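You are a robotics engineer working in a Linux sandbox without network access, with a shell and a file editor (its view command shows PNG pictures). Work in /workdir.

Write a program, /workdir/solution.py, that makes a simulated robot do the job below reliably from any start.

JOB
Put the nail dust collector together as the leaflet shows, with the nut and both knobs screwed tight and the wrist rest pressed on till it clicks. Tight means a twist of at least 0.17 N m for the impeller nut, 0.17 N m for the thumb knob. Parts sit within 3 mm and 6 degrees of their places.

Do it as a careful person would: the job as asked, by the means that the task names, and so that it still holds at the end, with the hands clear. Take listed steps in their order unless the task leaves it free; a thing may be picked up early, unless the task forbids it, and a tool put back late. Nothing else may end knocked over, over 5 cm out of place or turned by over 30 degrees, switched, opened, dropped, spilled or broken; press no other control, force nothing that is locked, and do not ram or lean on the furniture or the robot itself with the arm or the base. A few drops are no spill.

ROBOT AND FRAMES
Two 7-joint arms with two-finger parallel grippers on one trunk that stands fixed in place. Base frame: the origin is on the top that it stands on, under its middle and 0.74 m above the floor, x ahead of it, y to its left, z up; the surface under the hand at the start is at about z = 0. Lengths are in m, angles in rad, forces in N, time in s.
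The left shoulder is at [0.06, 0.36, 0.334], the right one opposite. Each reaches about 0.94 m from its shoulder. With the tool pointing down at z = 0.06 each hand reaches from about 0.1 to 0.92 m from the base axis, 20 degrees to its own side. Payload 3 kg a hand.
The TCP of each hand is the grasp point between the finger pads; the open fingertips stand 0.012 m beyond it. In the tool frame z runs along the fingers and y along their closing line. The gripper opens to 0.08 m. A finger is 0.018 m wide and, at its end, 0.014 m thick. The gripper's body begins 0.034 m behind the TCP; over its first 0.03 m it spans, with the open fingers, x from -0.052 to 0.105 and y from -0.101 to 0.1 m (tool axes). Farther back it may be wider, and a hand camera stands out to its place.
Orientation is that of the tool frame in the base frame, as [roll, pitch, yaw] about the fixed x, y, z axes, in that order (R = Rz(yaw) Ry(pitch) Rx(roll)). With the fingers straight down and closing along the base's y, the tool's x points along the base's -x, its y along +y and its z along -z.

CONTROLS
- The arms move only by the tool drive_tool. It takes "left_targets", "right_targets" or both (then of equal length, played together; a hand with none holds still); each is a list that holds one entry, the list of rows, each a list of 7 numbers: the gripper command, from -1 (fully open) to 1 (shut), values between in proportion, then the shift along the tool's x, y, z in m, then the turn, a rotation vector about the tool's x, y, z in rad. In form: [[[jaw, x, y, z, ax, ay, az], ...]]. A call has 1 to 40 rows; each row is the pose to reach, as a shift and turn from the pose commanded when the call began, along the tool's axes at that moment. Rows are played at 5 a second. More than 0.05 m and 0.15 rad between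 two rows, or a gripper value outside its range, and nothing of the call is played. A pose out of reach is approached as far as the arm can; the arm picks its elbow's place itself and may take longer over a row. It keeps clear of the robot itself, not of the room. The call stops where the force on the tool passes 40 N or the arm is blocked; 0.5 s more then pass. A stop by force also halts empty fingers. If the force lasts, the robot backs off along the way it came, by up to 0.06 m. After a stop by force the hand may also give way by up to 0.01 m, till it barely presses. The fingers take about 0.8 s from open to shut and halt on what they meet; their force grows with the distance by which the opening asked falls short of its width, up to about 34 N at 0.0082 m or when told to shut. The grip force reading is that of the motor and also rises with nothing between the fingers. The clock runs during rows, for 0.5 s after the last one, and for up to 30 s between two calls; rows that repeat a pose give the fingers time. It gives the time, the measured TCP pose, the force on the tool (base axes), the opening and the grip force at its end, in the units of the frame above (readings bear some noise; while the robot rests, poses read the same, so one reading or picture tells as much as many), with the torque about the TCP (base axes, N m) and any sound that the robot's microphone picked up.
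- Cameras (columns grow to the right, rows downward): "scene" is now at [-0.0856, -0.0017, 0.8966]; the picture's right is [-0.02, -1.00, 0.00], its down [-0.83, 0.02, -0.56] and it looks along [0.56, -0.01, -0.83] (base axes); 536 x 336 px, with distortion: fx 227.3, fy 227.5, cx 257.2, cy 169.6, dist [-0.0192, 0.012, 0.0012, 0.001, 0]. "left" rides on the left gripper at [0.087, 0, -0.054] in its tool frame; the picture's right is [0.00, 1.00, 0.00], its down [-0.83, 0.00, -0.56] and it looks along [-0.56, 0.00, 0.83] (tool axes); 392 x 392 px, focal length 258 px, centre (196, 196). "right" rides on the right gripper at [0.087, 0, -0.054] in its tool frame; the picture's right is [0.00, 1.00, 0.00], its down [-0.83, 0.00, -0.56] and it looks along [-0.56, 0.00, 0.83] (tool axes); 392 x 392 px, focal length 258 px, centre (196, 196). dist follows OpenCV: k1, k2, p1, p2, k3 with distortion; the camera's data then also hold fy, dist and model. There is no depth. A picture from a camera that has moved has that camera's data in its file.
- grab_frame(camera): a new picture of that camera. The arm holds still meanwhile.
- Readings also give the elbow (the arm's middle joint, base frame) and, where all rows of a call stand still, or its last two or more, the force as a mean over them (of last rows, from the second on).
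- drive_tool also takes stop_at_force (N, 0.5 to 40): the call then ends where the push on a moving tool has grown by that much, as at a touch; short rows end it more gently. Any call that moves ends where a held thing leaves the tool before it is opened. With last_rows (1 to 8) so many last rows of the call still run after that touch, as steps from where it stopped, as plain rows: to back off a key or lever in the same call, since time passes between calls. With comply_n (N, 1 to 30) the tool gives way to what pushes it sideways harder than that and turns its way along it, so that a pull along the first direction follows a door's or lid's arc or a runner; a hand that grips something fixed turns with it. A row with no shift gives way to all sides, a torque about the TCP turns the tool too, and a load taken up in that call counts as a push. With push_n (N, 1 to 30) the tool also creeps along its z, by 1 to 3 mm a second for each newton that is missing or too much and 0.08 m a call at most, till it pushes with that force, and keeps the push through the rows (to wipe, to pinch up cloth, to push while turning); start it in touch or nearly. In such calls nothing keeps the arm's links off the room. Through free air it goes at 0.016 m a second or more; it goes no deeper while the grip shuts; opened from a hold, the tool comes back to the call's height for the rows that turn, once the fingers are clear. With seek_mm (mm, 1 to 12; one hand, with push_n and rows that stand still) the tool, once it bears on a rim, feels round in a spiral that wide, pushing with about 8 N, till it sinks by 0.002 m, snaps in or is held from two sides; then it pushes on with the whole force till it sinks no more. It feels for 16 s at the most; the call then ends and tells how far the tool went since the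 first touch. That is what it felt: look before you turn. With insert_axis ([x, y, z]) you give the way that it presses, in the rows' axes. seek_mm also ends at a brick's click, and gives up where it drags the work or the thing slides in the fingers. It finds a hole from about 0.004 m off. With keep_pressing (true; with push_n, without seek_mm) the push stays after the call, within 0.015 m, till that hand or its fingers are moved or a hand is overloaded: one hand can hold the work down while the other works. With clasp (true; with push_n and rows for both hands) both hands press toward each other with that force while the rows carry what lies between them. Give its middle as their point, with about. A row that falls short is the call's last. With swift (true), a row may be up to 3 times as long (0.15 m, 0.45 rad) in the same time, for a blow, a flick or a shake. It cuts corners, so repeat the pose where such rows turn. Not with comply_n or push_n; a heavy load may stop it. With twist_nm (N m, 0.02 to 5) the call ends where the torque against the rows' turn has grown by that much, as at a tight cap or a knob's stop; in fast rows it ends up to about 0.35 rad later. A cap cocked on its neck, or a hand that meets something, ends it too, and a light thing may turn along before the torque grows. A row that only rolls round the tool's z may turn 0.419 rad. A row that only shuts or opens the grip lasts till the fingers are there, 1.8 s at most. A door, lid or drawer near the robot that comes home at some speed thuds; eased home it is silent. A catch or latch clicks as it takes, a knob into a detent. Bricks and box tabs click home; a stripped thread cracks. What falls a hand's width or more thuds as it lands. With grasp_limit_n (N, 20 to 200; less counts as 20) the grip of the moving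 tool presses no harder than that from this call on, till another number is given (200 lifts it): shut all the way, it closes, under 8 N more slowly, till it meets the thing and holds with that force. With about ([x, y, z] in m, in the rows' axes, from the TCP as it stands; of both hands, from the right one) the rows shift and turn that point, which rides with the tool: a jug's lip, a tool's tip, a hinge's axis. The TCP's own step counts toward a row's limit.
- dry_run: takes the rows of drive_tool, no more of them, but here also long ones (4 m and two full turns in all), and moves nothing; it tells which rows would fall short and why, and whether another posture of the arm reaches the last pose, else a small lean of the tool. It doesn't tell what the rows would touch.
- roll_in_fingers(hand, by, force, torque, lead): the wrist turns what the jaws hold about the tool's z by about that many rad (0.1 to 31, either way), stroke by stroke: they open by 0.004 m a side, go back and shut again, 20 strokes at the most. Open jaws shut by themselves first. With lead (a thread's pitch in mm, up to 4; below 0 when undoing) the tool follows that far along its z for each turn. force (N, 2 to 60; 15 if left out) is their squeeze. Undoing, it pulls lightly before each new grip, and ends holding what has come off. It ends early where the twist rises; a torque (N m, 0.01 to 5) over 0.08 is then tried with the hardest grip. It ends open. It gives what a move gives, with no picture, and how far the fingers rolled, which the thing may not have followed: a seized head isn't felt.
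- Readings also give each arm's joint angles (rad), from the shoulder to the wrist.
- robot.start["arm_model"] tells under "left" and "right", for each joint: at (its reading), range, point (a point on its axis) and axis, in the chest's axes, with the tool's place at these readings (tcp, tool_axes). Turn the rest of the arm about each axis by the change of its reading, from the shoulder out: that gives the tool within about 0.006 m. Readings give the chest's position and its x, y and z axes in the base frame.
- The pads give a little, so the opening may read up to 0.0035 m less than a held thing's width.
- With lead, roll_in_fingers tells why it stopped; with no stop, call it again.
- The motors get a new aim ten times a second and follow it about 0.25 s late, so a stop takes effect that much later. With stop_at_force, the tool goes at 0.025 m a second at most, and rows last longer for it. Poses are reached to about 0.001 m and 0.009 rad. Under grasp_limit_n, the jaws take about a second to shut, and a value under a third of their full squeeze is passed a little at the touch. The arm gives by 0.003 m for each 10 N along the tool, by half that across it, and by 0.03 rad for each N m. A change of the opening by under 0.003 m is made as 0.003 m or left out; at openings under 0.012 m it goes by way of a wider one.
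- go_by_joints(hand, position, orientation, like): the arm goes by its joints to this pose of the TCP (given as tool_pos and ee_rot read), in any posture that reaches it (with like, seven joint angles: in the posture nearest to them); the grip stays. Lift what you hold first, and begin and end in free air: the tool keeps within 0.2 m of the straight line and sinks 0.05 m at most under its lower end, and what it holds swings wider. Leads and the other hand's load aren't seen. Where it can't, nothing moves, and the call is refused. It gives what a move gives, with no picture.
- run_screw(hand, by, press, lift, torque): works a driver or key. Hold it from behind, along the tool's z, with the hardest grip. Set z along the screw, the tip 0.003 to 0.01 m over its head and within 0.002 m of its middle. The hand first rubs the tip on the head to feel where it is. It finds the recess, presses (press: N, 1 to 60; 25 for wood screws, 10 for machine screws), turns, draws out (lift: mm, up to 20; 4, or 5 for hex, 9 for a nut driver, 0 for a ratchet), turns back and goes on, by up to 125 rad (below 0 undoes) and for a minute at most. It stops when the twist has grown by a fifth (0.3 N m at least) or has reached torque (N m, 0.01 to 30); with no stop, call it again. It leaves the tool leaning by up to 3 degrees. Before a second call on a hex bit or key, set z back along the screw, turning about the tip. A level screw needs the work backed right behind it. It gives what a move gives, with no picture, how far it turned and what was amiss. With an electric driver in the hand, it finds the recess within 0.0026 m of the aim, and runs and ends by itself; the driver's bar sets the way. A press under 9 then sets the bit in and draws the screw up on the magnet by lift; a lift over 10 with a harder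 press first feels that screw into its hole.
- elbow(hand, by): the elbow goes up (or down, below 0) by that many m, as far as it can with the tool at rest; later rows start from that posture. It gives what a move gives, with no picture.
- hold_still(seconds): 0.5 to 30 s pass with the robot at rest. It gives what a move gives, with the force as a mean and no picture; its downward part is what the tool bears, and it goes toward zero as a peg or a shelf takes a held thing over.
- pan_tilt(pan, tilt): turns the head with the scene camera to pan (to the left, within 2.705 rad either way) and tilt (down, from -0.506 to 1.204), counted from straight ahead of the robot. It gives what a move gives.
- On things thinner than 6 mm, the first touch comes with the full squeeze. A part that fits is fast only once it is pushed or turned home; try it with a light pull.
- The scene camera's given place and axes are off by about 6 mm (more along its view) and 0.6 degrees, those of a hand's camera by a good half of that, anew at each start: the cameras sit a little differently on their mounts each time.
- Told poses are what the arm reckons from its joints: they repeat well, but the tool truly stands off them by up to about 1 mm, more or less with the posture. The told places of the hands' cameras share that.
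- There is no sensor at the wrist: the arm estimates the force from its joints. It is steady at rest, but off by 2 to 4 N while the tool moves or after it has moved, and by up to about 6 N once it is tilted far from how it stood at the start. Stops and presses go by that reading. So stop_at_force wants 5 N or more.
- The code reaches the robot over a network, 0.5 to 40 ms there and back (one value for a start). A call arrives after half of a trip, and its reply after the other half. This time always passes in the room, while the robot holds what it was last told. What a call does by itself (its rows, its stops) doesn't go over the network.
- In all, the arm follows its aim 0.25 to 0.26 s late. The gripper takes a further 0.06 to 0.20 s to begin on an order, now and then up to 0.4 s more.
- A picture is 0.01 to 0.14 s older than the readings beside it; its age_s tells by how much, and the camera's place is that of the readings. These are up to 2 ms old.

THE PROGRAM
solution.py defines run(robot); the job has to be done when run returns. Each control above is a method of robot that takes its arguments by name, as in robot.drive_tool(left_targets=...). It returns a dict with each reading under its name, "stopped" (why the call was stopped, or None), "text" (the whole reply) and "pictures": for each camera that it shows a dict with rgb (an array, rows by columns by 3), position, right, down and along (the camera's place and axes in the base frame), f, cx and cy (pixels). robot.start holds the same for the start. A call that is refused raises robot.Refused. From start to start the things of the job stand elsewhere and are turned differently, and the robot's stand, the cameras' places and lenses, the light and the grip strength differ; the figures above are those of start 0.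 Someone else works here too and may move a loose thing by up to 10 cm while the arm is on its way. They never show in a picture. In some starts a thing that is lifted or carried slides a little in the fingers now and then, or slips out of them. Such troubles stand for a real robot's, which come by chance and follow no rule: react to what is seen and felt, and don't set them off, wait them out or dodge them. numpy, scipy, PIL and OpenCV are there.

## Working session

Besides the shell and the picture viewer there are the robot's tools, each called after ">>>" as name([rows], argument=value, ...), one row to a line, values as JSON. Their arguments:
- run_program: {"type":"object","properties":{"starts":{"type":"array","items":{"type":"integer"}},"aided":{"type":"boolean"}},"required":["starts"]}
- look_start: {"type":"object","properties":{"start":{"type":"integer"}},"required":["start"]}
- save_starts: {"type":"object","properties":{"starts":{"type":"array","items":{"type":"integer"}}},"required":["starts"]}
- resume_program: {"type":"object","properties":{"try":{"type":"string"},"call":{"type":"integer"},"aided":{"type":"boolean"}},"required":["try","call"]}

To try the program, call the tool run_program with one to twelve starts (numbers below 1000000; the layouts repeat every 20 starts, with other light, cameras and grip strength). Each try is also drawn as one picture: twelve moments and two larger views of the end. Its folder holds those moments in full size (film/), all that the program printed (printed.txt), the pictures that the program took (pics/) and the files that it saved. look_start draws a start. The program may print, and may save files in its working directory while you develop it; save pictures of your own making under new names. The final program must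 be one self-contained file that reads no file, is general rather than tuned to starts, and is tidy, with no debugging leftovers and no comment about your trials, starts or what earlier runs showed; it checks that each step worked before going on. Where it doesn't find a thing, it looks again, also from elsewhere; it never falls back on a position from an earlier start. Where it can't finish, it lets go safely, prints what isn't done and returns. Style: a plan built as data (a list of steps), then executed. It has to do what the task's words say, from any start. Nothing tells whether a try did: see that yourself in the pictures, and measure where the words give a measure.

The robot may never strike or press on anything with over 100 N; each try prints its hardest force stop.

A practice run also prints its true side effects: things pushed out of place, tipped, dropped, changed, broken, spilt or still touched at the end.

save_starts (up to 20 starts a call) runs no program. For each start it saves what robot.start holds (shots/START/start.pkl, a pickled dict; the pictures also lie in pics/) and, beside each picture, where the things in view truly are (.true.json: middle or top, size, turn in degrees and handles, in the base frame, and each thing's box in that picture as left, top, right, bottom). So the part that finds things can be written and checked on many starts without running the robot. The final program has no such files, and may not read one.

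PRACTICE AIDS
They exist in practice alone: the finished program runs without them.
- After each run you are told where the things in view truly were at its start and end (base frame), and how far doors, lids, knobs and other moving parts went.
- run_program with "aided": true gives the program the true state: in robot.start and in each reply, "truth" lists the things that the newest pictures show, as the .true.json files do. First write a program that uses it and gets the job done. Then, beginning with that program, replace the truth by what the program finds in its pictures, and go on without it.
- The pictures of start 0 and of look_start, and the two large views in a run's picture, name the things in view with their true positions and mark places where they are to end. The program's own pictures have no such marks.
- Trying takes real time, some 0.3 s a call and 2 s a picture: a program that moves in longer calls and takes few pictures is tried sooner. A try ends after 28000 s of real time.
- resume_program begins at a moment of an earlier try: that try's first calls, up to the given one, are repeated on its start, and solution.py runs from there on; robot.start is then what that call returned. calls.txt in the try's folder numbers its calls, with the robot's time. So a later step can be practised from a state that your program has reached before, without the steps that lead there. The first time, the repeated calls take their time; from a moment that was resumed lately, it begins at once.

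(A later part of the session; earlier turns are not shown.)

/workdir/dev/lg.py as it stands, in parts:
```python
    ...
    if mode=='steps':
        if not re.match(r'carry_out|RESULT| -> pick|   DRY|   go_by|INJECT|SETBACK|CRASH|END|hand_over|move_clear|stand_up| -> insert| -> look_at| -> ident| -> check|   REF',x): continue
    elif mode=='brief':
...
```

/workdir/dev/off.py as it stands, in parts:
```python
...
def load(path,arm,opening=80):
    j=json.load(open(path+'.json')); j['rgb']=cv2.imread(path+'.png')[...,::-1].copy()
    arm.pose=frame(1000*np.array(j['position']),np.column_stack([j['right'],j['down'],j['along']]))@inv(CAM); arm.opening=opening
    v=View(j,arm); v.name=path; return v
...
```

```bash
cd /workdir && python3 dev/lg.py 027_start10 0 560 steps | cut -c1-220; echo; python3 dev/lg.py 027_start8 0 560 steps | cut -c1-220
```

```text
0 0 carry_out impeller on the shaft
92 112 -> identify impeller(323.1 -320.1 5.6 h-0.0 t7.2) sup0.81 sc646.98
104 127 -> pick load (-5.1 0.0 23.9 h0.0 t15.2) pinch 0 lean 15 bank 0 along -0.0
104 127 stand_up right
105 127 DRY right hand would fall short: row 31 (row 31: joint 5 7 at its end (1 is at the shoulder); short by 0.001 m and 0.14 rad; another posture of the arm reaches the last pose)
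106 127 DRY right hand would fall short: row 31 (row 31: joint 5 7 at its end (1 is at the shoulder); short by 0.001 m and 0.122 rad; another posture of the arm reaches the last pose)
107 127 DRY right hand would fall short: row 32 (row 32: joint 5 7 at its end (1 is at the shoulder); short by 0.001 m and 0.105 rad; another posture of the arm reaches the last pose)
126 154 -> identify impeller(373.4 -316.3 5.7 h105.0 t0.0) sup0.80 sc656.81
137 165 -> pick load (0.2 0.0 22.5 h0.0 t0.1) pinch 0 lean 0 bank 0 along -0.0
139 167 INJECT impeller [431.5   39.05 110.  ]
141 170 SETBACK the impeller slipped out of the fingers
145 175 carry_out impeller on the shaft
173 213 -> look_at_seat None
176 216 DRY left hand would fall short: row 28 29 (row 28: joint 2 7 at its end (1 is at the shoulder); short by 0.004 m and 1.606 rad; another posture of the arm reaches the last pose)
177 216 DRY left hand would fall short: row 28 29 (row 28: joint 2 7 at its end (1 is at the shoulder); short by 0.004 m and 1.606 rad; another posture of the arm reaches the last pose)
178 216 DRY left hand would fall short: row 28 29 (row 28: joint 2 7 at its end (1 is at the shoulder); short by 0.004 m and 1.606 rad; another posture of the arm reaches the last pose)
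179 216 DRY left hand would fall short: row 28 29 (row 28: joint 2 7 at its end (1 is at the shoulder); short by 0.004 m and 1.606 rad; another posture of the arm reaches the last pose)
180 216 DRY left hand would fall short: row 29 30 (row 29: joint 2 7 at its end (1 is at the shoulder); short by 0.004 m and 1.606 rad; another posture of the arm reaches the last pose)
181 216 DRY left hand would fall short: row 31 32 (row 31: joint 2 7 at its end (1 is at the shoulder); short by 0.004 m and 1.606 rad; another posture of the arm reaches the last pose)
182 216 DRY left hand would fall short: row 34 35 (row 34: joint 2 7 at its end (1 is at the shoulder); short by 0.004 m and 1.606 rad; another posture of the arm reaches the last pose)
183 216 DRY left hand would fall short: row 18 19 20 21 (row 18: joint 2 7 at its end (1 is at the shoulder); short by 0.007 m and 1.745 rad; another posture of the arm reaches the last pose)
184 216 DRY left hand would fall short: row 20 21 22 23 (row 20: joint 2 7 at its end (1 is at the shoulder); short by 0.006 m and 1.745 rad; another posture of the arm reaches the last pose)
184 216 SETBACK there is no clear way for the left arm
186 217 DRY left hand would fall short: row 24 25 (row 24: joint 2 7 at its end (1 is at the shoulder); short by 0.007 m and 1.902 rad; another posture of the arm reaches the last pose)
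187 217 DRY left hand would fall short: row 24 25 (row 24: joint 2 7 at its end (1 is at the shoulder); short by 0.007 m and 1.902 rad; another posture of the arm reaches the last pose)
188 217 DRY left hand would fall short: row 24 25 (row 24: joint 2 7 at its end (1 is at the shoulder); short by 0.007 m and 1.902 rad; another posture of the arm reaches the last pose)
189 217 DRY left hand would fall short: row 24 25 (row 24: joint 2 7 at its end (1 is at the shoulder); short by 0.007 m and 1.902 rad; another posture of the arm reaches the last pose)
190 217 DRY left hand would fall short: row 24 25 (row 24: joint 2 7 at its end (1 is at the shoulder); short by 0.007 m and 1.902 rad; another posture of the arm reaches the last pose)
191 217 DRY left hand would fall short: row 25 26 (row 25: joint 2 7 at its end (1 is at the shoulder); short by 0.007 m and 1.902 rad; another posture of the arm reaches the last pose)
192 217 DRY left hand would fall short: row 28 29 (row 28: joint 2 7 at its end (1 is at the shoulder); short by 0.007 m and 1.902 rad; another posture of the arm reaches the last pose)
193 217 DRY left hand would fall short: row 31 32 33 34 35 36 (row 31: joint 2 7 at its end (1 is at the shoulder); short by 0.006 m and 1.955 rad; another posture of the arm reaches the last pose)
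194 217 DRY left hand would fall short: row 17 18 19 20 (row 17: joint 2 7 at its end (1 is at the shoulder); short by 0.013 m and 1.937 rad; another posture of the arm reaches the last pose)
195 217 DRY left hand would fall short: row 24 25 (row 24: joint 2 7 at its end (1 is at the shoulder); short by 0.007 m and 1.902 rad; another posture of the arm reaches the last pose)
196 217 DRY left hand would fall short: row 24 25 (row 24: joint 2 7 at its end (1 is at the shoulder); short by 0.007 m and 1.902 rad; another posture of the arm reaches the last pose)
197 217 DRY left hand would fall short: row 24 25 (row 24: joint 2 7 at its end (1 is at the shoulder); short by 0.007 m and 1.902 rad; another posture of the arm reaches the last pose)
198 217 DRY left hand would fall short: row 24 25 (row 24: joint 2 7 at its end (1 is at the shoulder); short by 0.007 m and 1.902 rad; another posture of the arm reaches the last pose)
199 217 DRY left hand would fall short: row 24 25 (row 24: joint 2 7 at its end (1 is at the shoulder); short by 0.007 m and 1.902 rad; another posture of the arm reaches the last pose)
200 217 DRY left hand would fall short: row 25 26 (row 25: joint 2 7 at its end (1 is at the shoulder); short by 0.007 m and 1.902 rad; another posture of the arm reaches the last pose)
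201 217 DRY left hand would fall short: row 28 29 (row 28: joint 2 7 at its end (1 is at the shoulder); short by 0.007 m and 1.902 rad; another posture of the arm reaches the last pose)
202 217 DRY left hand would fall short: row 31 32 33 34 35 36 (row 31: joint 2 7 at its end (1 is at the shoulder); short by 0.006 m and 1.955 rad; another posture of the arm reaches the last pose)
203 217 DRY left hand would fall short: row 17 18 19 20 (row 17: joint 2 7 at its end (1 is at the shoulder); short by 0.013 m and 1.937 rad; another posture of the arm reaches the last pose)
205 223 go_by l n0 {'position': [0.47 0.47 0.33] 'orientation': [3.141592653589793 2.220446049250313e-16 3.141592653589793] 'like': [0.14573 -0.17802 0.12933 2.4089 0.02758 0.90565 0.25744]} (469.6 470.1 330.1 h-0.1 t0.2
208 224 carry_out impeller on the shaft
236 260 -> look_at_seat None
239 263 DRY left hand would fall short: row 28 29 (row 28: joint 2 7 at its end (1 is at the shoulder); short by 0.004 m and 1.588 rad; another posture of the arm reaches the last pose)
240 263 DRY left hand would fall short: row 28 29 (row 28: joint 2 7 at its end (1 is at the shoulder); short by 0.004 m and 1.588 rad; another posture of the arm reaches the last pose)
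241 263 DRY left hand would fall short: row 28 29 (row 28: joint 2 7 at its end (1 is at the shoulder); short by 0.004 m and 1.588 rad; another posture of the arm reaches the last pose)
242 263 DRY left hand would fall short: row 28 29 (row 28: joint 2 7 at its end (1 is at the shoulder); short by 0.004 m and 1.588 rad; another posture of the arm reaches the last pose)
243 263 DRY left hand would fall short: row 29 30 (row 29: joint 2 7 at its end (1 is at the shoulder); short by 0.004 m and 1.588 rad; another posture of the arm reaches the last pose)
244 263 DRY left hand would fall short: row 31 32 (row 31: joint 2 7 at its end (1 is at the shoulder); short by 0.004 m and 1.588 rad; another posture of the arm reaches the last pose)
245 263 DRY left hand would fall short: row 34 35 (row 34: joint 2 7 at its end (1 is at the shoulder); short by 0.004 m and 1.588 rad; another posture of the arm reaches the last pose)
246 263 DRY left hand would fall short: row 19 20 21 (row 19: joint 2 7 at its end (1 is at the shoulder); short by 0.005 m and 1.728 rad; another posture of the arm reaches the last pose)
247 263 DRY left hand would fall short: row 21 22 23 (row 21: joint 2 7 at its end (1 is at the shoulder); short by 0.004 m and 1.728 rad; another posture of the arm reaches the last pose)
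247 263 SETBACK there is no clear way for the left arm
249 265 DRY left hand would fall short: row 24 25 (row 24: joint 2 7 at its end (1 is at the shoulder); short by 0.007 m and 1.902 rad; another posture of the arm reaches the last pose)
250 265 DRY left hand would fall short: row 24 25 (row 24: joint 2 7 at its end (1 is at the shoulder); short by 0.007 m and 1.902 rad; another posture of the arm reaches the last pose)
251 265 DRY left hand would fall short: row 24 25 (row 24: joint 2 7 at its end (1 is at the shoulder); short by 0.007 m and 1.902 rad; another posture of the arm reaches the last pose)
252 265 DRY left hand would fall short: row 24 25 (row 24: joint 2 7 at its end (1 is at the shoulder); short by 0.007 m and 1.902 rad; another posture of the arm reaches the last pose)
253 265 DRY left hand would fall short: row 24 25 (row 24: joint 2 7 at its end (1 is at the shoulder); short by 0.007 m and 1.902 rad; another posture of the arm reaches the last pose)
254 265 DRY left hand would fall short: row 25 26 (row 25: joint 2 7 at its end (1 is at the shoulder); short by 0.007 m and 1.902 rad; another posture of the arm reaches the last pose)
255 265 DRY left hand would fall short: row 27 28 (row 27: joint 2 7 at its end (1 is at the shoulder); short by 0.007 m and 1.902 rad; another posture of the arm reaches the last pose)
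256 265 DRY left hand would fall short: row 30 31 32 33 34 35 (row 30: joint 2 7 at its end (1 is at the shoulder); short by 0.007 m and 1.937 rad; another posture of the arm reaches the last pose)
257 265 DRY left hand would fall short: row 33 34 35 36 37 38 39 (row 33: joint 2 7 at its end (1 is at the shoulder); short by 0.007 m and 1.937 rad; another posture of the arm reaches the last pose)
258 265 DRY left hand would fall short: row 24 25 (row 24: joint 2 7 at its end (1 is at the shoulder); short by 0.007 m and 1.902 rad; another posture of the arm reaches the last pose)
259 265 DRY left hand would fall short: row 24 25 (row 24: joint 2 7 at its end (1 is at the shoulder); short by 0.007 m and 1.902 rad; another posture of the arm reaches the last pose)
260 265 DRY left hand would fall short: row 24 25 (row 24: joint 2 7 at its end (1 is at the shoulder); short by 0.007 m and 1.902 rad; another posture of the arm reaches the last pose)
261 265 DRY left hand would fall short: row 24 25 (row 24: joint 2 7 at its end (1 is at the shoulder); short by 0.007 m and 1.902 rad; another posture of the arm reaches the last pose)
262 265 DRY left hand would fall short: row 24 25 (row 24: joint 2 7 at its end (1 is at the shoulder); short by 0.007 m and 1.902 rad; another posture of the arm reaches the last pose)
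263 265 DRY left hand would fall short: row 25 26 (row 25: joint 2 7 at its end (1 is at the shoulder); short by 0.007 m and 1.902 rad; another posture of the arm reaches the last pose)
264 265 DRY left hand would fall short: row 27 28 (row 27: joint 2 7 at its end (1 is at the shoulder); short by 0.007 m and 1.902 rad; another posture of the arm reaches the last pose)
265 265 DRY left hand would fall short: row 30 31 32 33 34 35 (row 30: joint 2 7 at its end (1 is at the shoulder); short by 0.007 m and 1.937 rad; another posture of the arm reaches the last pose)
266 265 DRY left hand would fall short: row 33 34 35 36 37 38 39 (row 33: joint 2 7 at its end (1 is at the shoulder); short by 0.007 m and 1.937 rad; another posture of the arm reaches the last pose)
268 271 go_by l n0 {'position': [0.47 0.47 0.33] 'orientation': [3.141592653589793 2.220446049250313e-16 3.141592653589793] 'like': [0.14573 -0.17802 0.12933 2.4089 0.02758 0.90565 0.25744]} (469.4 470.2 330.0 h0.0 t0.1)
271 272 carry_out impeller on the shaft
299 308 -> look_at_seat None
339 362 -> identify impeller(424.3 -5.8 60.2 h-0.8 t26.1) sup0.74 sc559.30
350 389 -> pick load (-0.2 0.0 22.1 h0.0 t0.2) pinch 0 lean 0 bank 0 along -0.0
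351 389 INJECT impeller [427.37  13.54 106.16]
353 392 SETBACK the impeller slipped out of the fingers
357 396 carry_out impeller on the shaft
387 436 -> look_at_seat None
390 439 DRY left hand would fall short: row 28 29 (row 28: joint 2 7 at its end (1 is at the shoulder); short by 0.004 m and 1.588 rad; another posture of the arm reaches the last pose)
391 439 DRY left hand would fall short: row 28 29 (row 28: joint 2 7 at its end (1 is at the shoulder); short by 0.004 m and 1.588 rad; another posture of the arm reaches the last pose)
392 439 DRY left hand would fall short: row 28 29 (row 28: joint 2 7 at its end (1 is at the shoulder); short by 0.004 m and 1.588 rad; another posture of the arm reaches the last pose)
393 439 DRY left hand would fall short: row 28 29 (row 28: joint 2 7 at its end (1 is at the shoulder); short by 0.004 m and 1.588 rad; another posture of the arm reaches the last pose)
394 439 DRY left hand would fall short: row 29 30 (row 29: joint 2 7 at its end (1 is at the shoulder); short by 0.004 m and 1.588 rad; another posture of the arm reaches the last pose)
395 439 DRY left hand would fall short: row 31 32 (row 31: joint 2 7 at its end (1 is at the shoulder); short by 0.004 m and 1.588 rad; another posture of the arm reaches the last pose)
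396 439 DRY left hand would fall short: row 34 35 (row 34: joint 2 7 at its end (1 is at the shoulder); short by 0.004 m and 1.588 rad; another posture of the arm reaches the last pose)
397 439 DRY left hand would fall short: row 19 20 21 (row 19: joint 2 7 at its end (1 is at the shoulder); short by 0.005 m and 1.728 rad; another posture of the arm reaches the last pose)
398 439 DRY left hand would fall short: row 21 22 23 (row 21: joint 2 7 at its end (1 is at the shoulder); short by 0.005 m and 1.728 rad; another posture of the arm reaches the last pose)
398 439 SETBACK there is no clear way for the left arm
400 440 DRY left hand would fall short: row 24 25 (row 24: joint 2 7 at its end (1 is at the shoulder); short by 0.007 m and 1.902 rad; another posture of the arm reaches the last pose)
401 440 DRY left hand would fall short: row 24 25 (row 24: joint 2 7 at its end (1 is at the shoulder); short by 0.007 m and 1.902 rad; another posture of the arm reaches the last pose)
402 440 DRY left hand would fall short: row 24 25 (row 24: joint 2 7 at its end (1 is at the shoulder); short by 0.007 m and 1.902 rad; another posture of the arm reaches the last pose)
403 440 DRY left hand would fall short: row 24 25 (row 24: joint 2 7 at its end (1 is at the shoulder); short by 0.007 m and 1.902 rad; another posture of the arm reaches the last pose)
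404 440 DRY left hand would fall short: row 24 25 (row 24: joint 2 7 at its end (1 is at the shoulder); short by 0.007 m and 1.902 rad; another posture of the arm reaches the last pose)
405 440 DRY left hand would fall short: row 25 26 (row 25: joint 2 7 at its end (1 is at the shoulder); short by 0.007 m and 1.902 rad; another posture of the arm reaches the last pose)
< truncated lines 98-208 >
...he last pose)
403 507 DRY right hand would fall short: row 18 19 20 21 (row 18: joint 2 7 at its end (1 is at the shoulder); short by 0.012 m and 1.937 rad; another posture of the arm reaches the last pose)
403 507 SETBACK there is no clear way for the right arm
406 510 DRY right hand would fall short: row 24 25 (row 24: joint 2 7 at its end (1 is at the shoulder); short by 0.007 m and 1.902 rad; another posture of the arm reaches the last pose)
407 510 DRY right hand would fall short: row 24 25 (row 24: joint 2 7 at its end (1 is at the shoulder); short by 0.007 m and 1.902 rad; another posture of the arm reaches the last pose)
408 510 DRY right hand would fall short: row 24 25 (row 24: joint 2 7 at its end (1 is at the shoulder); short by 0.007 m and 1.902 rad; another posture of the arm reaches the last pose)
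409 510 DRY right hand would fall short: row 24 25 (row 24: joint 2 7 at its end (1 is at the shoulder); short by 0.007 m and 1.902 rad; another posture of the arm reaches the last pose)
410 510 DRY right hand would fall short: row 24 25 (row 24: joint 2 7 at its end (1 is at the shoulder); short by 0.007 m and 1.902 rad; another posture of the arm reaches the last pose)
411 510 DRY right hand would fall short: row 25 26 (row 25: joint 2 7 at its end (1 is at the shoulder); short by 0.007 m and 1.902 rad; another posture of the arm reaches the last pose)
412 510 DRY right hand would fall short: row 28 29 (row 28: joint 2 7 at its end (1 is at the shoulder); short by 0.006 m and 1.902 rad; another posture of the arm reaches the last pose)
413 510 DRY right hand would fall short: row 31 32 33 34 35 36 (row 31: joint 2 7 at its end (1 is at the shoulder); short by 0.006 m and 1.937 rad; another posture of the arm reaches the last pose)
414 510 DRY right hand would fall short: row 17 18 19 20 (row 17: joint 2 7 at its end (1 is at the shoulder); short by 0.012 m and 1.937 rad; another posture of the arm reaches the last pose)
415 510 DRY right hand would fall short: row 24 25 (row 24: joint 2 7 at its end (1 is at the shoulder); short by 0.007 m and 1.902 rad; another posture of the arm reaches the last pose)
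416 510 DRY right hand would fall short: row 24 25 (row 24: joint 2 7 at its end (1 is at the shoulder); short by 0.007 m and 1.902 rad; another posture of the arm reaches the last pose)
417 510 DRY right hand would fall short: row 24 25 (row 24: joint 2 7 at its end (1 is at the shoulder); short by 0.007 m and 1.902 rad; another posture of the arm reaches the last pose)
418 510 DRY right hand would fall short: row 24 25 (row 24: joint 2 7 at its end (1 is at the shoulder); short by 0.007 m and 1.902 rad; another posture of the arm reaches the last pose)
419 510 DRY right hand would fall short: row 24 25 (row 24: joint 2 7 at its end (1 is at the shoulder); short by 0.007 m and 1.902 rad; another posture of the arm reaches the last pose)
420 510 DRY right hand would fall short: row 25 26 (row 25: joint 2 7 at its end (1 is at the shoulder); short by 0.007 m and 1.902 rad; another posture of the arm reaches the last pose)
421 510 DRY right hand would fall short: row 28 29 (row 28: joint 2 7 at its end (1 is at the shoulder); short by 0.006 m and 1.902 rad; another posture of the arm reaches the last pose)
422 510 DRY right hand would fall short: row 31 32 33 34 35 36 (row 31: joint 2 7 at its end (1 is at the shoulder); short by 0.006 m and 1.937 rad; another posture of the arm reaches the last pose)
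423 510 DRY right hand would fall short: row 17 18 19 20 (row 17: joint 2 7 at its end (1 is at the shoulder); short by 0.012 m and 1.937 rad; another posture of the arm reaches the last pose)
425 516 go_by r n0 {'position': [0.47 -0.47 0.33] 'orientation': [3.141592653589793 2.220446049250313e-16 3.141592653589793] 'like': [0.01536 -0.05568 0.00419 2.25409 0.0 0.94475 0.01815]} (470.0 -470.2 330.1 h-0.1 t0.3)
427 517 carry_out impeller on the shaft
455 554 -> look_at_seat None
456 554 DRY right hand would fall short: row 23 24 (row 23: joint 2 7 at its end (1 is at the shoulder); short by 0.007 m and 1.902 rad; another posture of the arm reaches the last pose)
457 554 DRY right hand would fall short: row 23 24 (row 23: joint 2 7 at its end (1 is at the shoulder); short by 0.007 m and 1.902 rad; another posture of the arm reaches the last pose)
458 554 DRY right hand would fall short: row 23 24 (row 23: joint 2 7 at its end (1 is at the shoulder); short by 0.007 m and 1.902 rad; another posture of the arm reaches the last pose)
459 554 DRY right hand would fall short: row 23 24 (row 23: joint 2 7 at its end (1 is at the shoulder); short by 0.007 m and 1.902 rad; another posture of the arm reaches the last pose)
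460 554 DRY right hand would fall short: row 24 25 (row 24: joint 2 7 at its end (1 is at the shoulder); short by 0.007 m and 1.902 rad; another posture of the arm reaches the last pose)
461 554 DRY right hand would fall short: row 26 27 (row 26: joint 2 7 at its end (1 is at the shoulder); short by 0.007 m and 1.902 rad; another posture of the arm reaches the last pose)
462 554 DRY right hand would fall short: row 29 30 (row 29: joint 2 7 at its end (1 is at the shoulder); short by 0.007 m and 1.902 rad; another posture of the arm reaches the last pose)
463 554 DRY right hand would fall short: row 31 32 33 34 35 36 (row 31: joint 2 7 at its end (1 is at the shoulder); short by 0.007 m and 1.955 rad; another posture of the arm reaches the last pose)
464 554 DRY right hand would fall short: row 18 19 20 21 (row 18: joint 2 7 at its end (1 is at the shoulder); short by 0.013 m and 1.937 rad; another posture of the arm reaches the last pose)
464 554 SETBACK there is no clear way for the right arm
467 557 DRY right hand would fall short: row 23 24 (row 23: joint 2 7 at its end (1 is at the shoulder); short by 0.007 m and 1.902 rad; another posture of the arm reaches the last pose)
468 557 DRY right hand would fall short: row 23 24 (row 23: joint 2 7 at its end (1 is at the shoulder); short by 0.007 m and 1.902 rad; another posture of the arm reaches the last pose)
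469 557 DRY right hand would fall short: row 23 24 (row 23: joint 2 7 at its end (1 is at the shoulder); short by 0.007 m and 1.902 rad; another posture of the arm reaches the last pose)
470 557 DRY right hand would fall short: row 23 24 (row 23: joint 2 7 at its end (1 is at the shoulder); short by 0.007 m and 1.902 rad; another posture of the arm reaches the last pose)
471 557 DRY right hand would fall short: row 23 24 (row 23: joint 2 7 at its end (1 is at the shoulder); short by 0.007 m and 1.902 rad; another posture of the arm reaches the last pose)
472 557 DRY right hand would fall short: row 24 25 (row 24: joint 2 7 at its end (1 is at the shoulder); short by 0.007 m and 1.902 rad; another posture of the arm reaches the last pose)
473 557 DRY right hand would fall short: row 27 28 (row 27: joint 2 7 at its end (1 is at the shoulder); short by 0.006 m and 1.902 rad; another posture of the arm reaches the last pose)
474 557 DRY right hand would fall short: row 30 31 32 33 34 35 (row 30: joint 2 7 at its end (1 is at the shoulder); short by 0.007 m and 1.955 rad; another posture of the arm reaches the last pose)
475 557 DRY right hand would fall short: row 33 34 35 36 37 38 39 (row 33: joint 2 7 at its end (1 is at the shoulder); short by 0.007 m and 1.937 rad; another posture of the arm reaches the last pose)
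476 557 DRY right hand would fall short: row 23 24 (row 23: joint 2 7 at its end (1 is at the shoulder); short by 0.007 m and 1.902 rad; another posture of the arm reaches the last pose)
477 557 DRY right hand would fall short: row 23 24 (row 23: joint 2 7 at its end (1 is at the shoulder); short by 0.007 m and 1.902 rad; another posture of the arm reaches the last pose)
478 557 DRY right hand would fall short: row 23 24 (row 23: joint 2 7 at its end (1 is at the shoulder); short by 0.007 m and 1.902 rad; another posture of the arm reaches the last pose)
479 557 DRY right hand would fall short: row 23 24 (row 23: joint 2 7 at its end (1 is at the shoulder); short by 0.007 m and 1.902 rad; another posture of the arm reaches the last pose)
480 557 DRY right hand would fall short: row 23 24 (row 23: joint 2 7 at its end (1 is at the shoulder); short by 0.007 m and 1.902 rad; another posture of the arm reaches the last pose)
481 557 DRY right hand would fall short: row 24 25 (row 24: joint 2 7 at its end (1 is at the shoulder); short by 0.007 m and 1.902 rad; another posture of the arm reaches the last pose)
482 557 DRY right hand would fall short: row 27 28 (row 27: joint 2 7 at its end (1 is at the shoulder); short by 0.006 m and 1.902 rad; another posture of the arm reaches the last pose)
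483 557 DRY right hand would fall short: row 30 31 32 33 34 35 (row 30: joint 2 7 at its end (1 is at the shoulder); short by 0.007 m and 1.955 rad; another posture of the arm reaches the last pose)
484 557 DRY right hand would fall short: row 33 34 35 36 37 38 39 (row 33: joint 2 7 at its end (1 is at the shoulder); short by 0.007 m and 1.937 rad; another posture of the arm reaches the last pose)
486 562 go_by r n0 {'position': [0.47 -0.47 0.33] 'orientation': [3.141592653589793 2.220446049250313e-16 3.141592653589793] 'like': [0.01536 -0.05568 0.00419 2.25409 0.0 0.94475 0.01815]} (469.4 -470.2 330.1 h-0.1 t0.2)
488 563 carry_out impeller on the shaft
516 602 -> look_at_seat None
517 602 DRY right hand would fall short: row 24 25 (row 24: joint 2 7 at its end (1 is at the shoulder); short by 0.007 m and 1.902 rad; another posture of the arm reaches the last pose)
518 602 DRY right hand would fall short: row 24 25 (row 24: joint 2 7 at its end (1 is at the shoulder); short by 0.007 m and 1.902 rad; another posture of the arm reaches the last pose)
519 602 DRY right hand would fall short: row 24 25 (row 24: joint 2 7 at its end (1 is at the shoulder); short by 0.007 m and 1.902 rad; another posture of the arm reaches the last pose)
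520 602 DRY right hand would fall short: row 24 25 (row 24: joint 2 7 at its end (1 is at the shoulder); short by 0.007 m and 1.902 rad; another posture of the arm reaches the last pose)
521 602 DRY right hand would fall short: row 25 26 (row 25: joint 2 7 at its end (1 is at the shoulder); short by 0.007 m and 1.902 rad; another posture of the arm reaches the last pose)
522 602 DRY right hand would fall short: row 27 28 (row 27: joint 2 7 at its end (1 is at the shoulder); short by 0.006 m and 1.902 rad; another posture of the arm reaches the last pose)
523 602 DRY right hand would fall short: row 30 31 (row 30: joint 2 7 at its end (1 is at the shoulder); short by 0.006 m and 1.902 rad; another posture of the arm reaches the last pose)
524 602 DRY right hand would fall short: row 32 33 34 35 36 37 (row 32: joint 2 7 at its end (1 is at the shoulder); short by 0.006 m and 1.955 rad; another posture of the arm reaches the last pose)
525 602 DRY right hand would fall short: row 18 19 20 21 (row 18: joint 2 7 at its end (1 is at the shoulder); short by 0.013 m and 1.937 rad; another posture of the arm reaches the last pose)
525 602 SETBACK there is no clear way for the right arm
528 605 DRY right hand would fall short: row 24 25 (row 24: joint 2 7 at its end (1 is at the shoulder); short by 0.007 m and 1.902 rad; another posture of the arm reaches the last pose)
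529 605 DRY right hand would fall short: row 24 25 (row 24: joint 2 7 at its end (1 is at the shoulder); short by 0.007 m and 1.902 rad; another posture of the arm reaches the last pose)
530 605 DRY right hand would fall short: row 24 25 (row 24: joint 2 7 at its end (1 is at the shoulder); short by 0.007 m and 1.902 rad; another posture of the arm reaches the last pose)
531 605 DRY right hand would fall short: row 24 25 (row 24: joint 2 7 at its end (1 is at the shoulder); short by 0.007 m and 1.902 rad; another posture of the arm reaches the last pose)
532 605 DRY right hand would fall short: row 24 25 (row 24: joint 2 7 at its end (1 is at the shoulder); short by 0.007 m and 1.902 rad; another posture of the arm reaches the last pose)
533 605 DRY right hand would fall short: row 25 26 (row 25: joint 2 7 at its end (1 is at the shoulder); short by 0.007 m and 1.902 rad; another posture of the arm reaches the last pose)
534 605 DRY right hand would fall short: row 28 29 (row 28: joint 2 7 at its end (1 is at the shoulder); short by 0.007 m and 1.902 rad; another posture of the arm reaches the last pose)
535 605 DRY right hand would fall short: row 31 32 33 34 35 36 (row 31: joint 2 7 at its end (1 is at the shoulder); short by 0.007 m and 1.955 rad; another posture of the arm reaches the last pose)
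536 605 DRY right hand would fall short: row 17 18 19 20 (row 17: joint 2 7 at its end (1 is at the shoulder); short by 0.012 m and 1.937 rad; another posture of the arm reaches the last pose)
537 605 DRY right hand would fall short: row 24 25 (row 24: joint 2 7 at its end (1 is at the shoulder); short by 0.007 m and 1.902 rad; another posture of the arm reaches the last pose)
538 605 DRY right hand would fall short: row 24 25 (row 24: joint 2 7 at its end (1 is at the shoulder); short by 0.007 m and 1.902 rad; another posture of the arm reaches the last pose)
539 605 DRY right hand would fall short: row 24 25 (row 24: joint 2 7 at its end (1 is at the shoulder); short by 0.007 m and 1.902 rad; another posture of the arm reaches the last pose)
540 605 DRY right hand would fall short: row 24 25 (row 24: joint 2 7 at its end (1 is at the shoulder); short by 0.007 m and 1.902 rad; another posture of the arm reaches the last pose)
541 605 DRY right hand would fall short: row 24 25 (row 24: joint 2 7 at its end (1 is at the shoulder); short by 0.007 m and 1.902 rad; another posture of the arm reaches the last pose)
542 605 DRY right hand would fall short: row 25 26 (row 25: joint 2 7 at its end (1 is at the shoulder); short by 0.007 m and 1.902 rad; another posture of the arm reaches the last pose)
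543 605 DRY right hand would fall short: row 28 29 (row 28: joint 2 7 at its end (1 is at the shoulder); short by 0.007 m and 1.902 rad; another posture of the arm reaches the last pose)
544 605 DRY right hand would fall short: row 31 32 33 34 35 36 (row 31: joint 2 7 at its end (1 is at the shoulder); short by 0.007 m and 1.955 rad; another posture of the arm reaches the last pose)
545 605 DRY right hand would fall short: row 17 18 19 20 (row 17: joint 2 7 at its end (1 is at the shoulder); short by 0.012 m and 1.937 rad; another posture of the arm reaches the last pose)
547 611 go_by r n0 {'position': [0.47 -0.47 0.33] 'orientation': [3.141592653589793 2.220446049250313e-16 3.141592653589793] 'like': [0.01536 -0.05568 0.00419 2.25409 0.0 0.94475 0.01815]} (470.1 -470.2 330.1 h-0.0 t0.4)
549 612 RESULT impeller FAILED after drops 3
549 612 carry_out wrist rest clicked on
```

View /workdir/runs/027_start10/film.png

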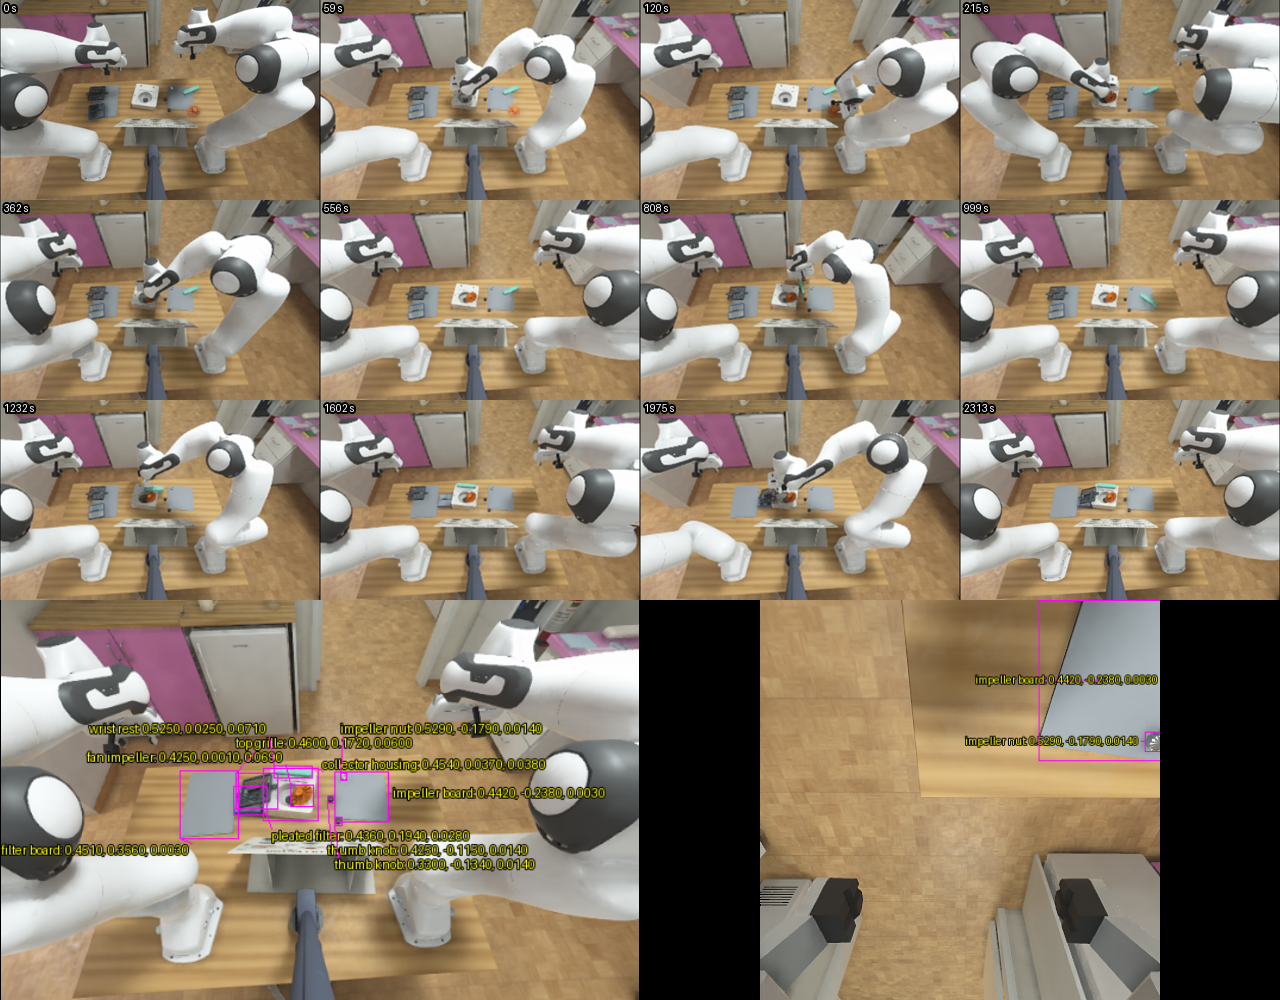

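```bash
cd /workdir && sed -i 's/| -> pick|   DRY|   go_by|/| -> pick|/' dev/lg.py && python3 dev/lg.py 027_start10 160 176 all | grep -v "best\|fit\|shade" | cut -c1-200; python3 - <<'E'
import pickle
s=pickle.load(open('/workdir/shots/10/start.pkl','rb'))
for side in ('left','right'):
    print(s['arm_model'][side]['range'], s['arm_model'][side]['at'])
E
```

```text
162 189 drive r n6  (470.0 -471.0 328.9 h-0.2 t0.1) f[-0.1, -0.1, -0.6] m[-0.06, 0.04, 0.11] w80.0 q5-7[0.161, 1.056, -0.391]~-0.26 e48
162 189 -> survey filter[358. 405.  18.] 0.85; grille[521. 429.  18.] 0.78; wrist rest[ 500. -333.   14.] 0.87; S[ 529. -179.   18.] 0.84; S[ 425. -116.   18.] 0.84; S[ 328. -135.   18.] 0.82; impelle
163 189 look_at_seat left impeller on the shaft
164 203 drive l n2  (470.8 468.8 330.3 h-0.3 t0.3) f[-1.8, 0.8, 0.2] m[-0.08, -0.2, -0.17] w80.0 q5-7[-0.187, 1.054, -0.113]~-0.27 e55
164 203 sight left
166 206 drive l n13  (432.6 36.4 127.7 h-6.0 t0.1) f[-0.3, 0.3, -0.2] m[0.0, -0.06, -0.05] w80.0 q5-7[-0.038, 0.52, 0.635]~0.61 e7
169 209 drive l n13  (434.1 38.2 126.6 h-96.1 t0.3) f[-2.1, -1.0, -0.8] m[0.03, -0.26, -0.04] w80.0 q5-7[-0.136, 0.511, -0.869]~-0.96 e22
172 213 drive l n13  (433.8 37.8 126.3 h174.0 t0.5) f[1.7, 1.7, -0.5] m[-0.13, 0.1, -0.12] w80.0 q5-7[-0.225, 0.517, -2.372]~-2.53 e37
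173 213 measure_housing
173 213 -> look_at_seat None
173 213 survey
175 216 drive l n2  (433.8 37.8 126.3 h174.1 t0.5) f[1.9, 1.6, -0.6] m[-0.12, 0.11, -0.11] w80.0 q5-7[-0.225, 0.517, -2.37]~-2.53 e37
176 216 DRY left hand would fall short: row 28, 29 (row 28: joint 2, 7 at its end (1 is at the shoulder); short by 0.004 m and 1.606 rad; another posture of the arm reaches the last pose)
[[-2.86234, 2.86234], [-1.72788, 1.72788], [-2.86234, 2.86234], [0.10472, 3.03687], [-2.86234, 2.86234], [-0.57596, 3.12414], [-3.64774, 2.07694]] [0.14573, -0.17802, 0.12933, 2.4089, 0.02758, 0.90565, 0.25744]
[[-2.86234, 2.86234], [-1.72788, 1.72788], [-2.86234, 2.86234], [0.10472, 3.03687], [-2.86234, 2.86234], [-0.57596, 3.12414], [-3.64774, 2.07694]] [0.10664, 0.01292, 0.0843, 2.14955, -0.00157, 0.97773, 0.19129]
```

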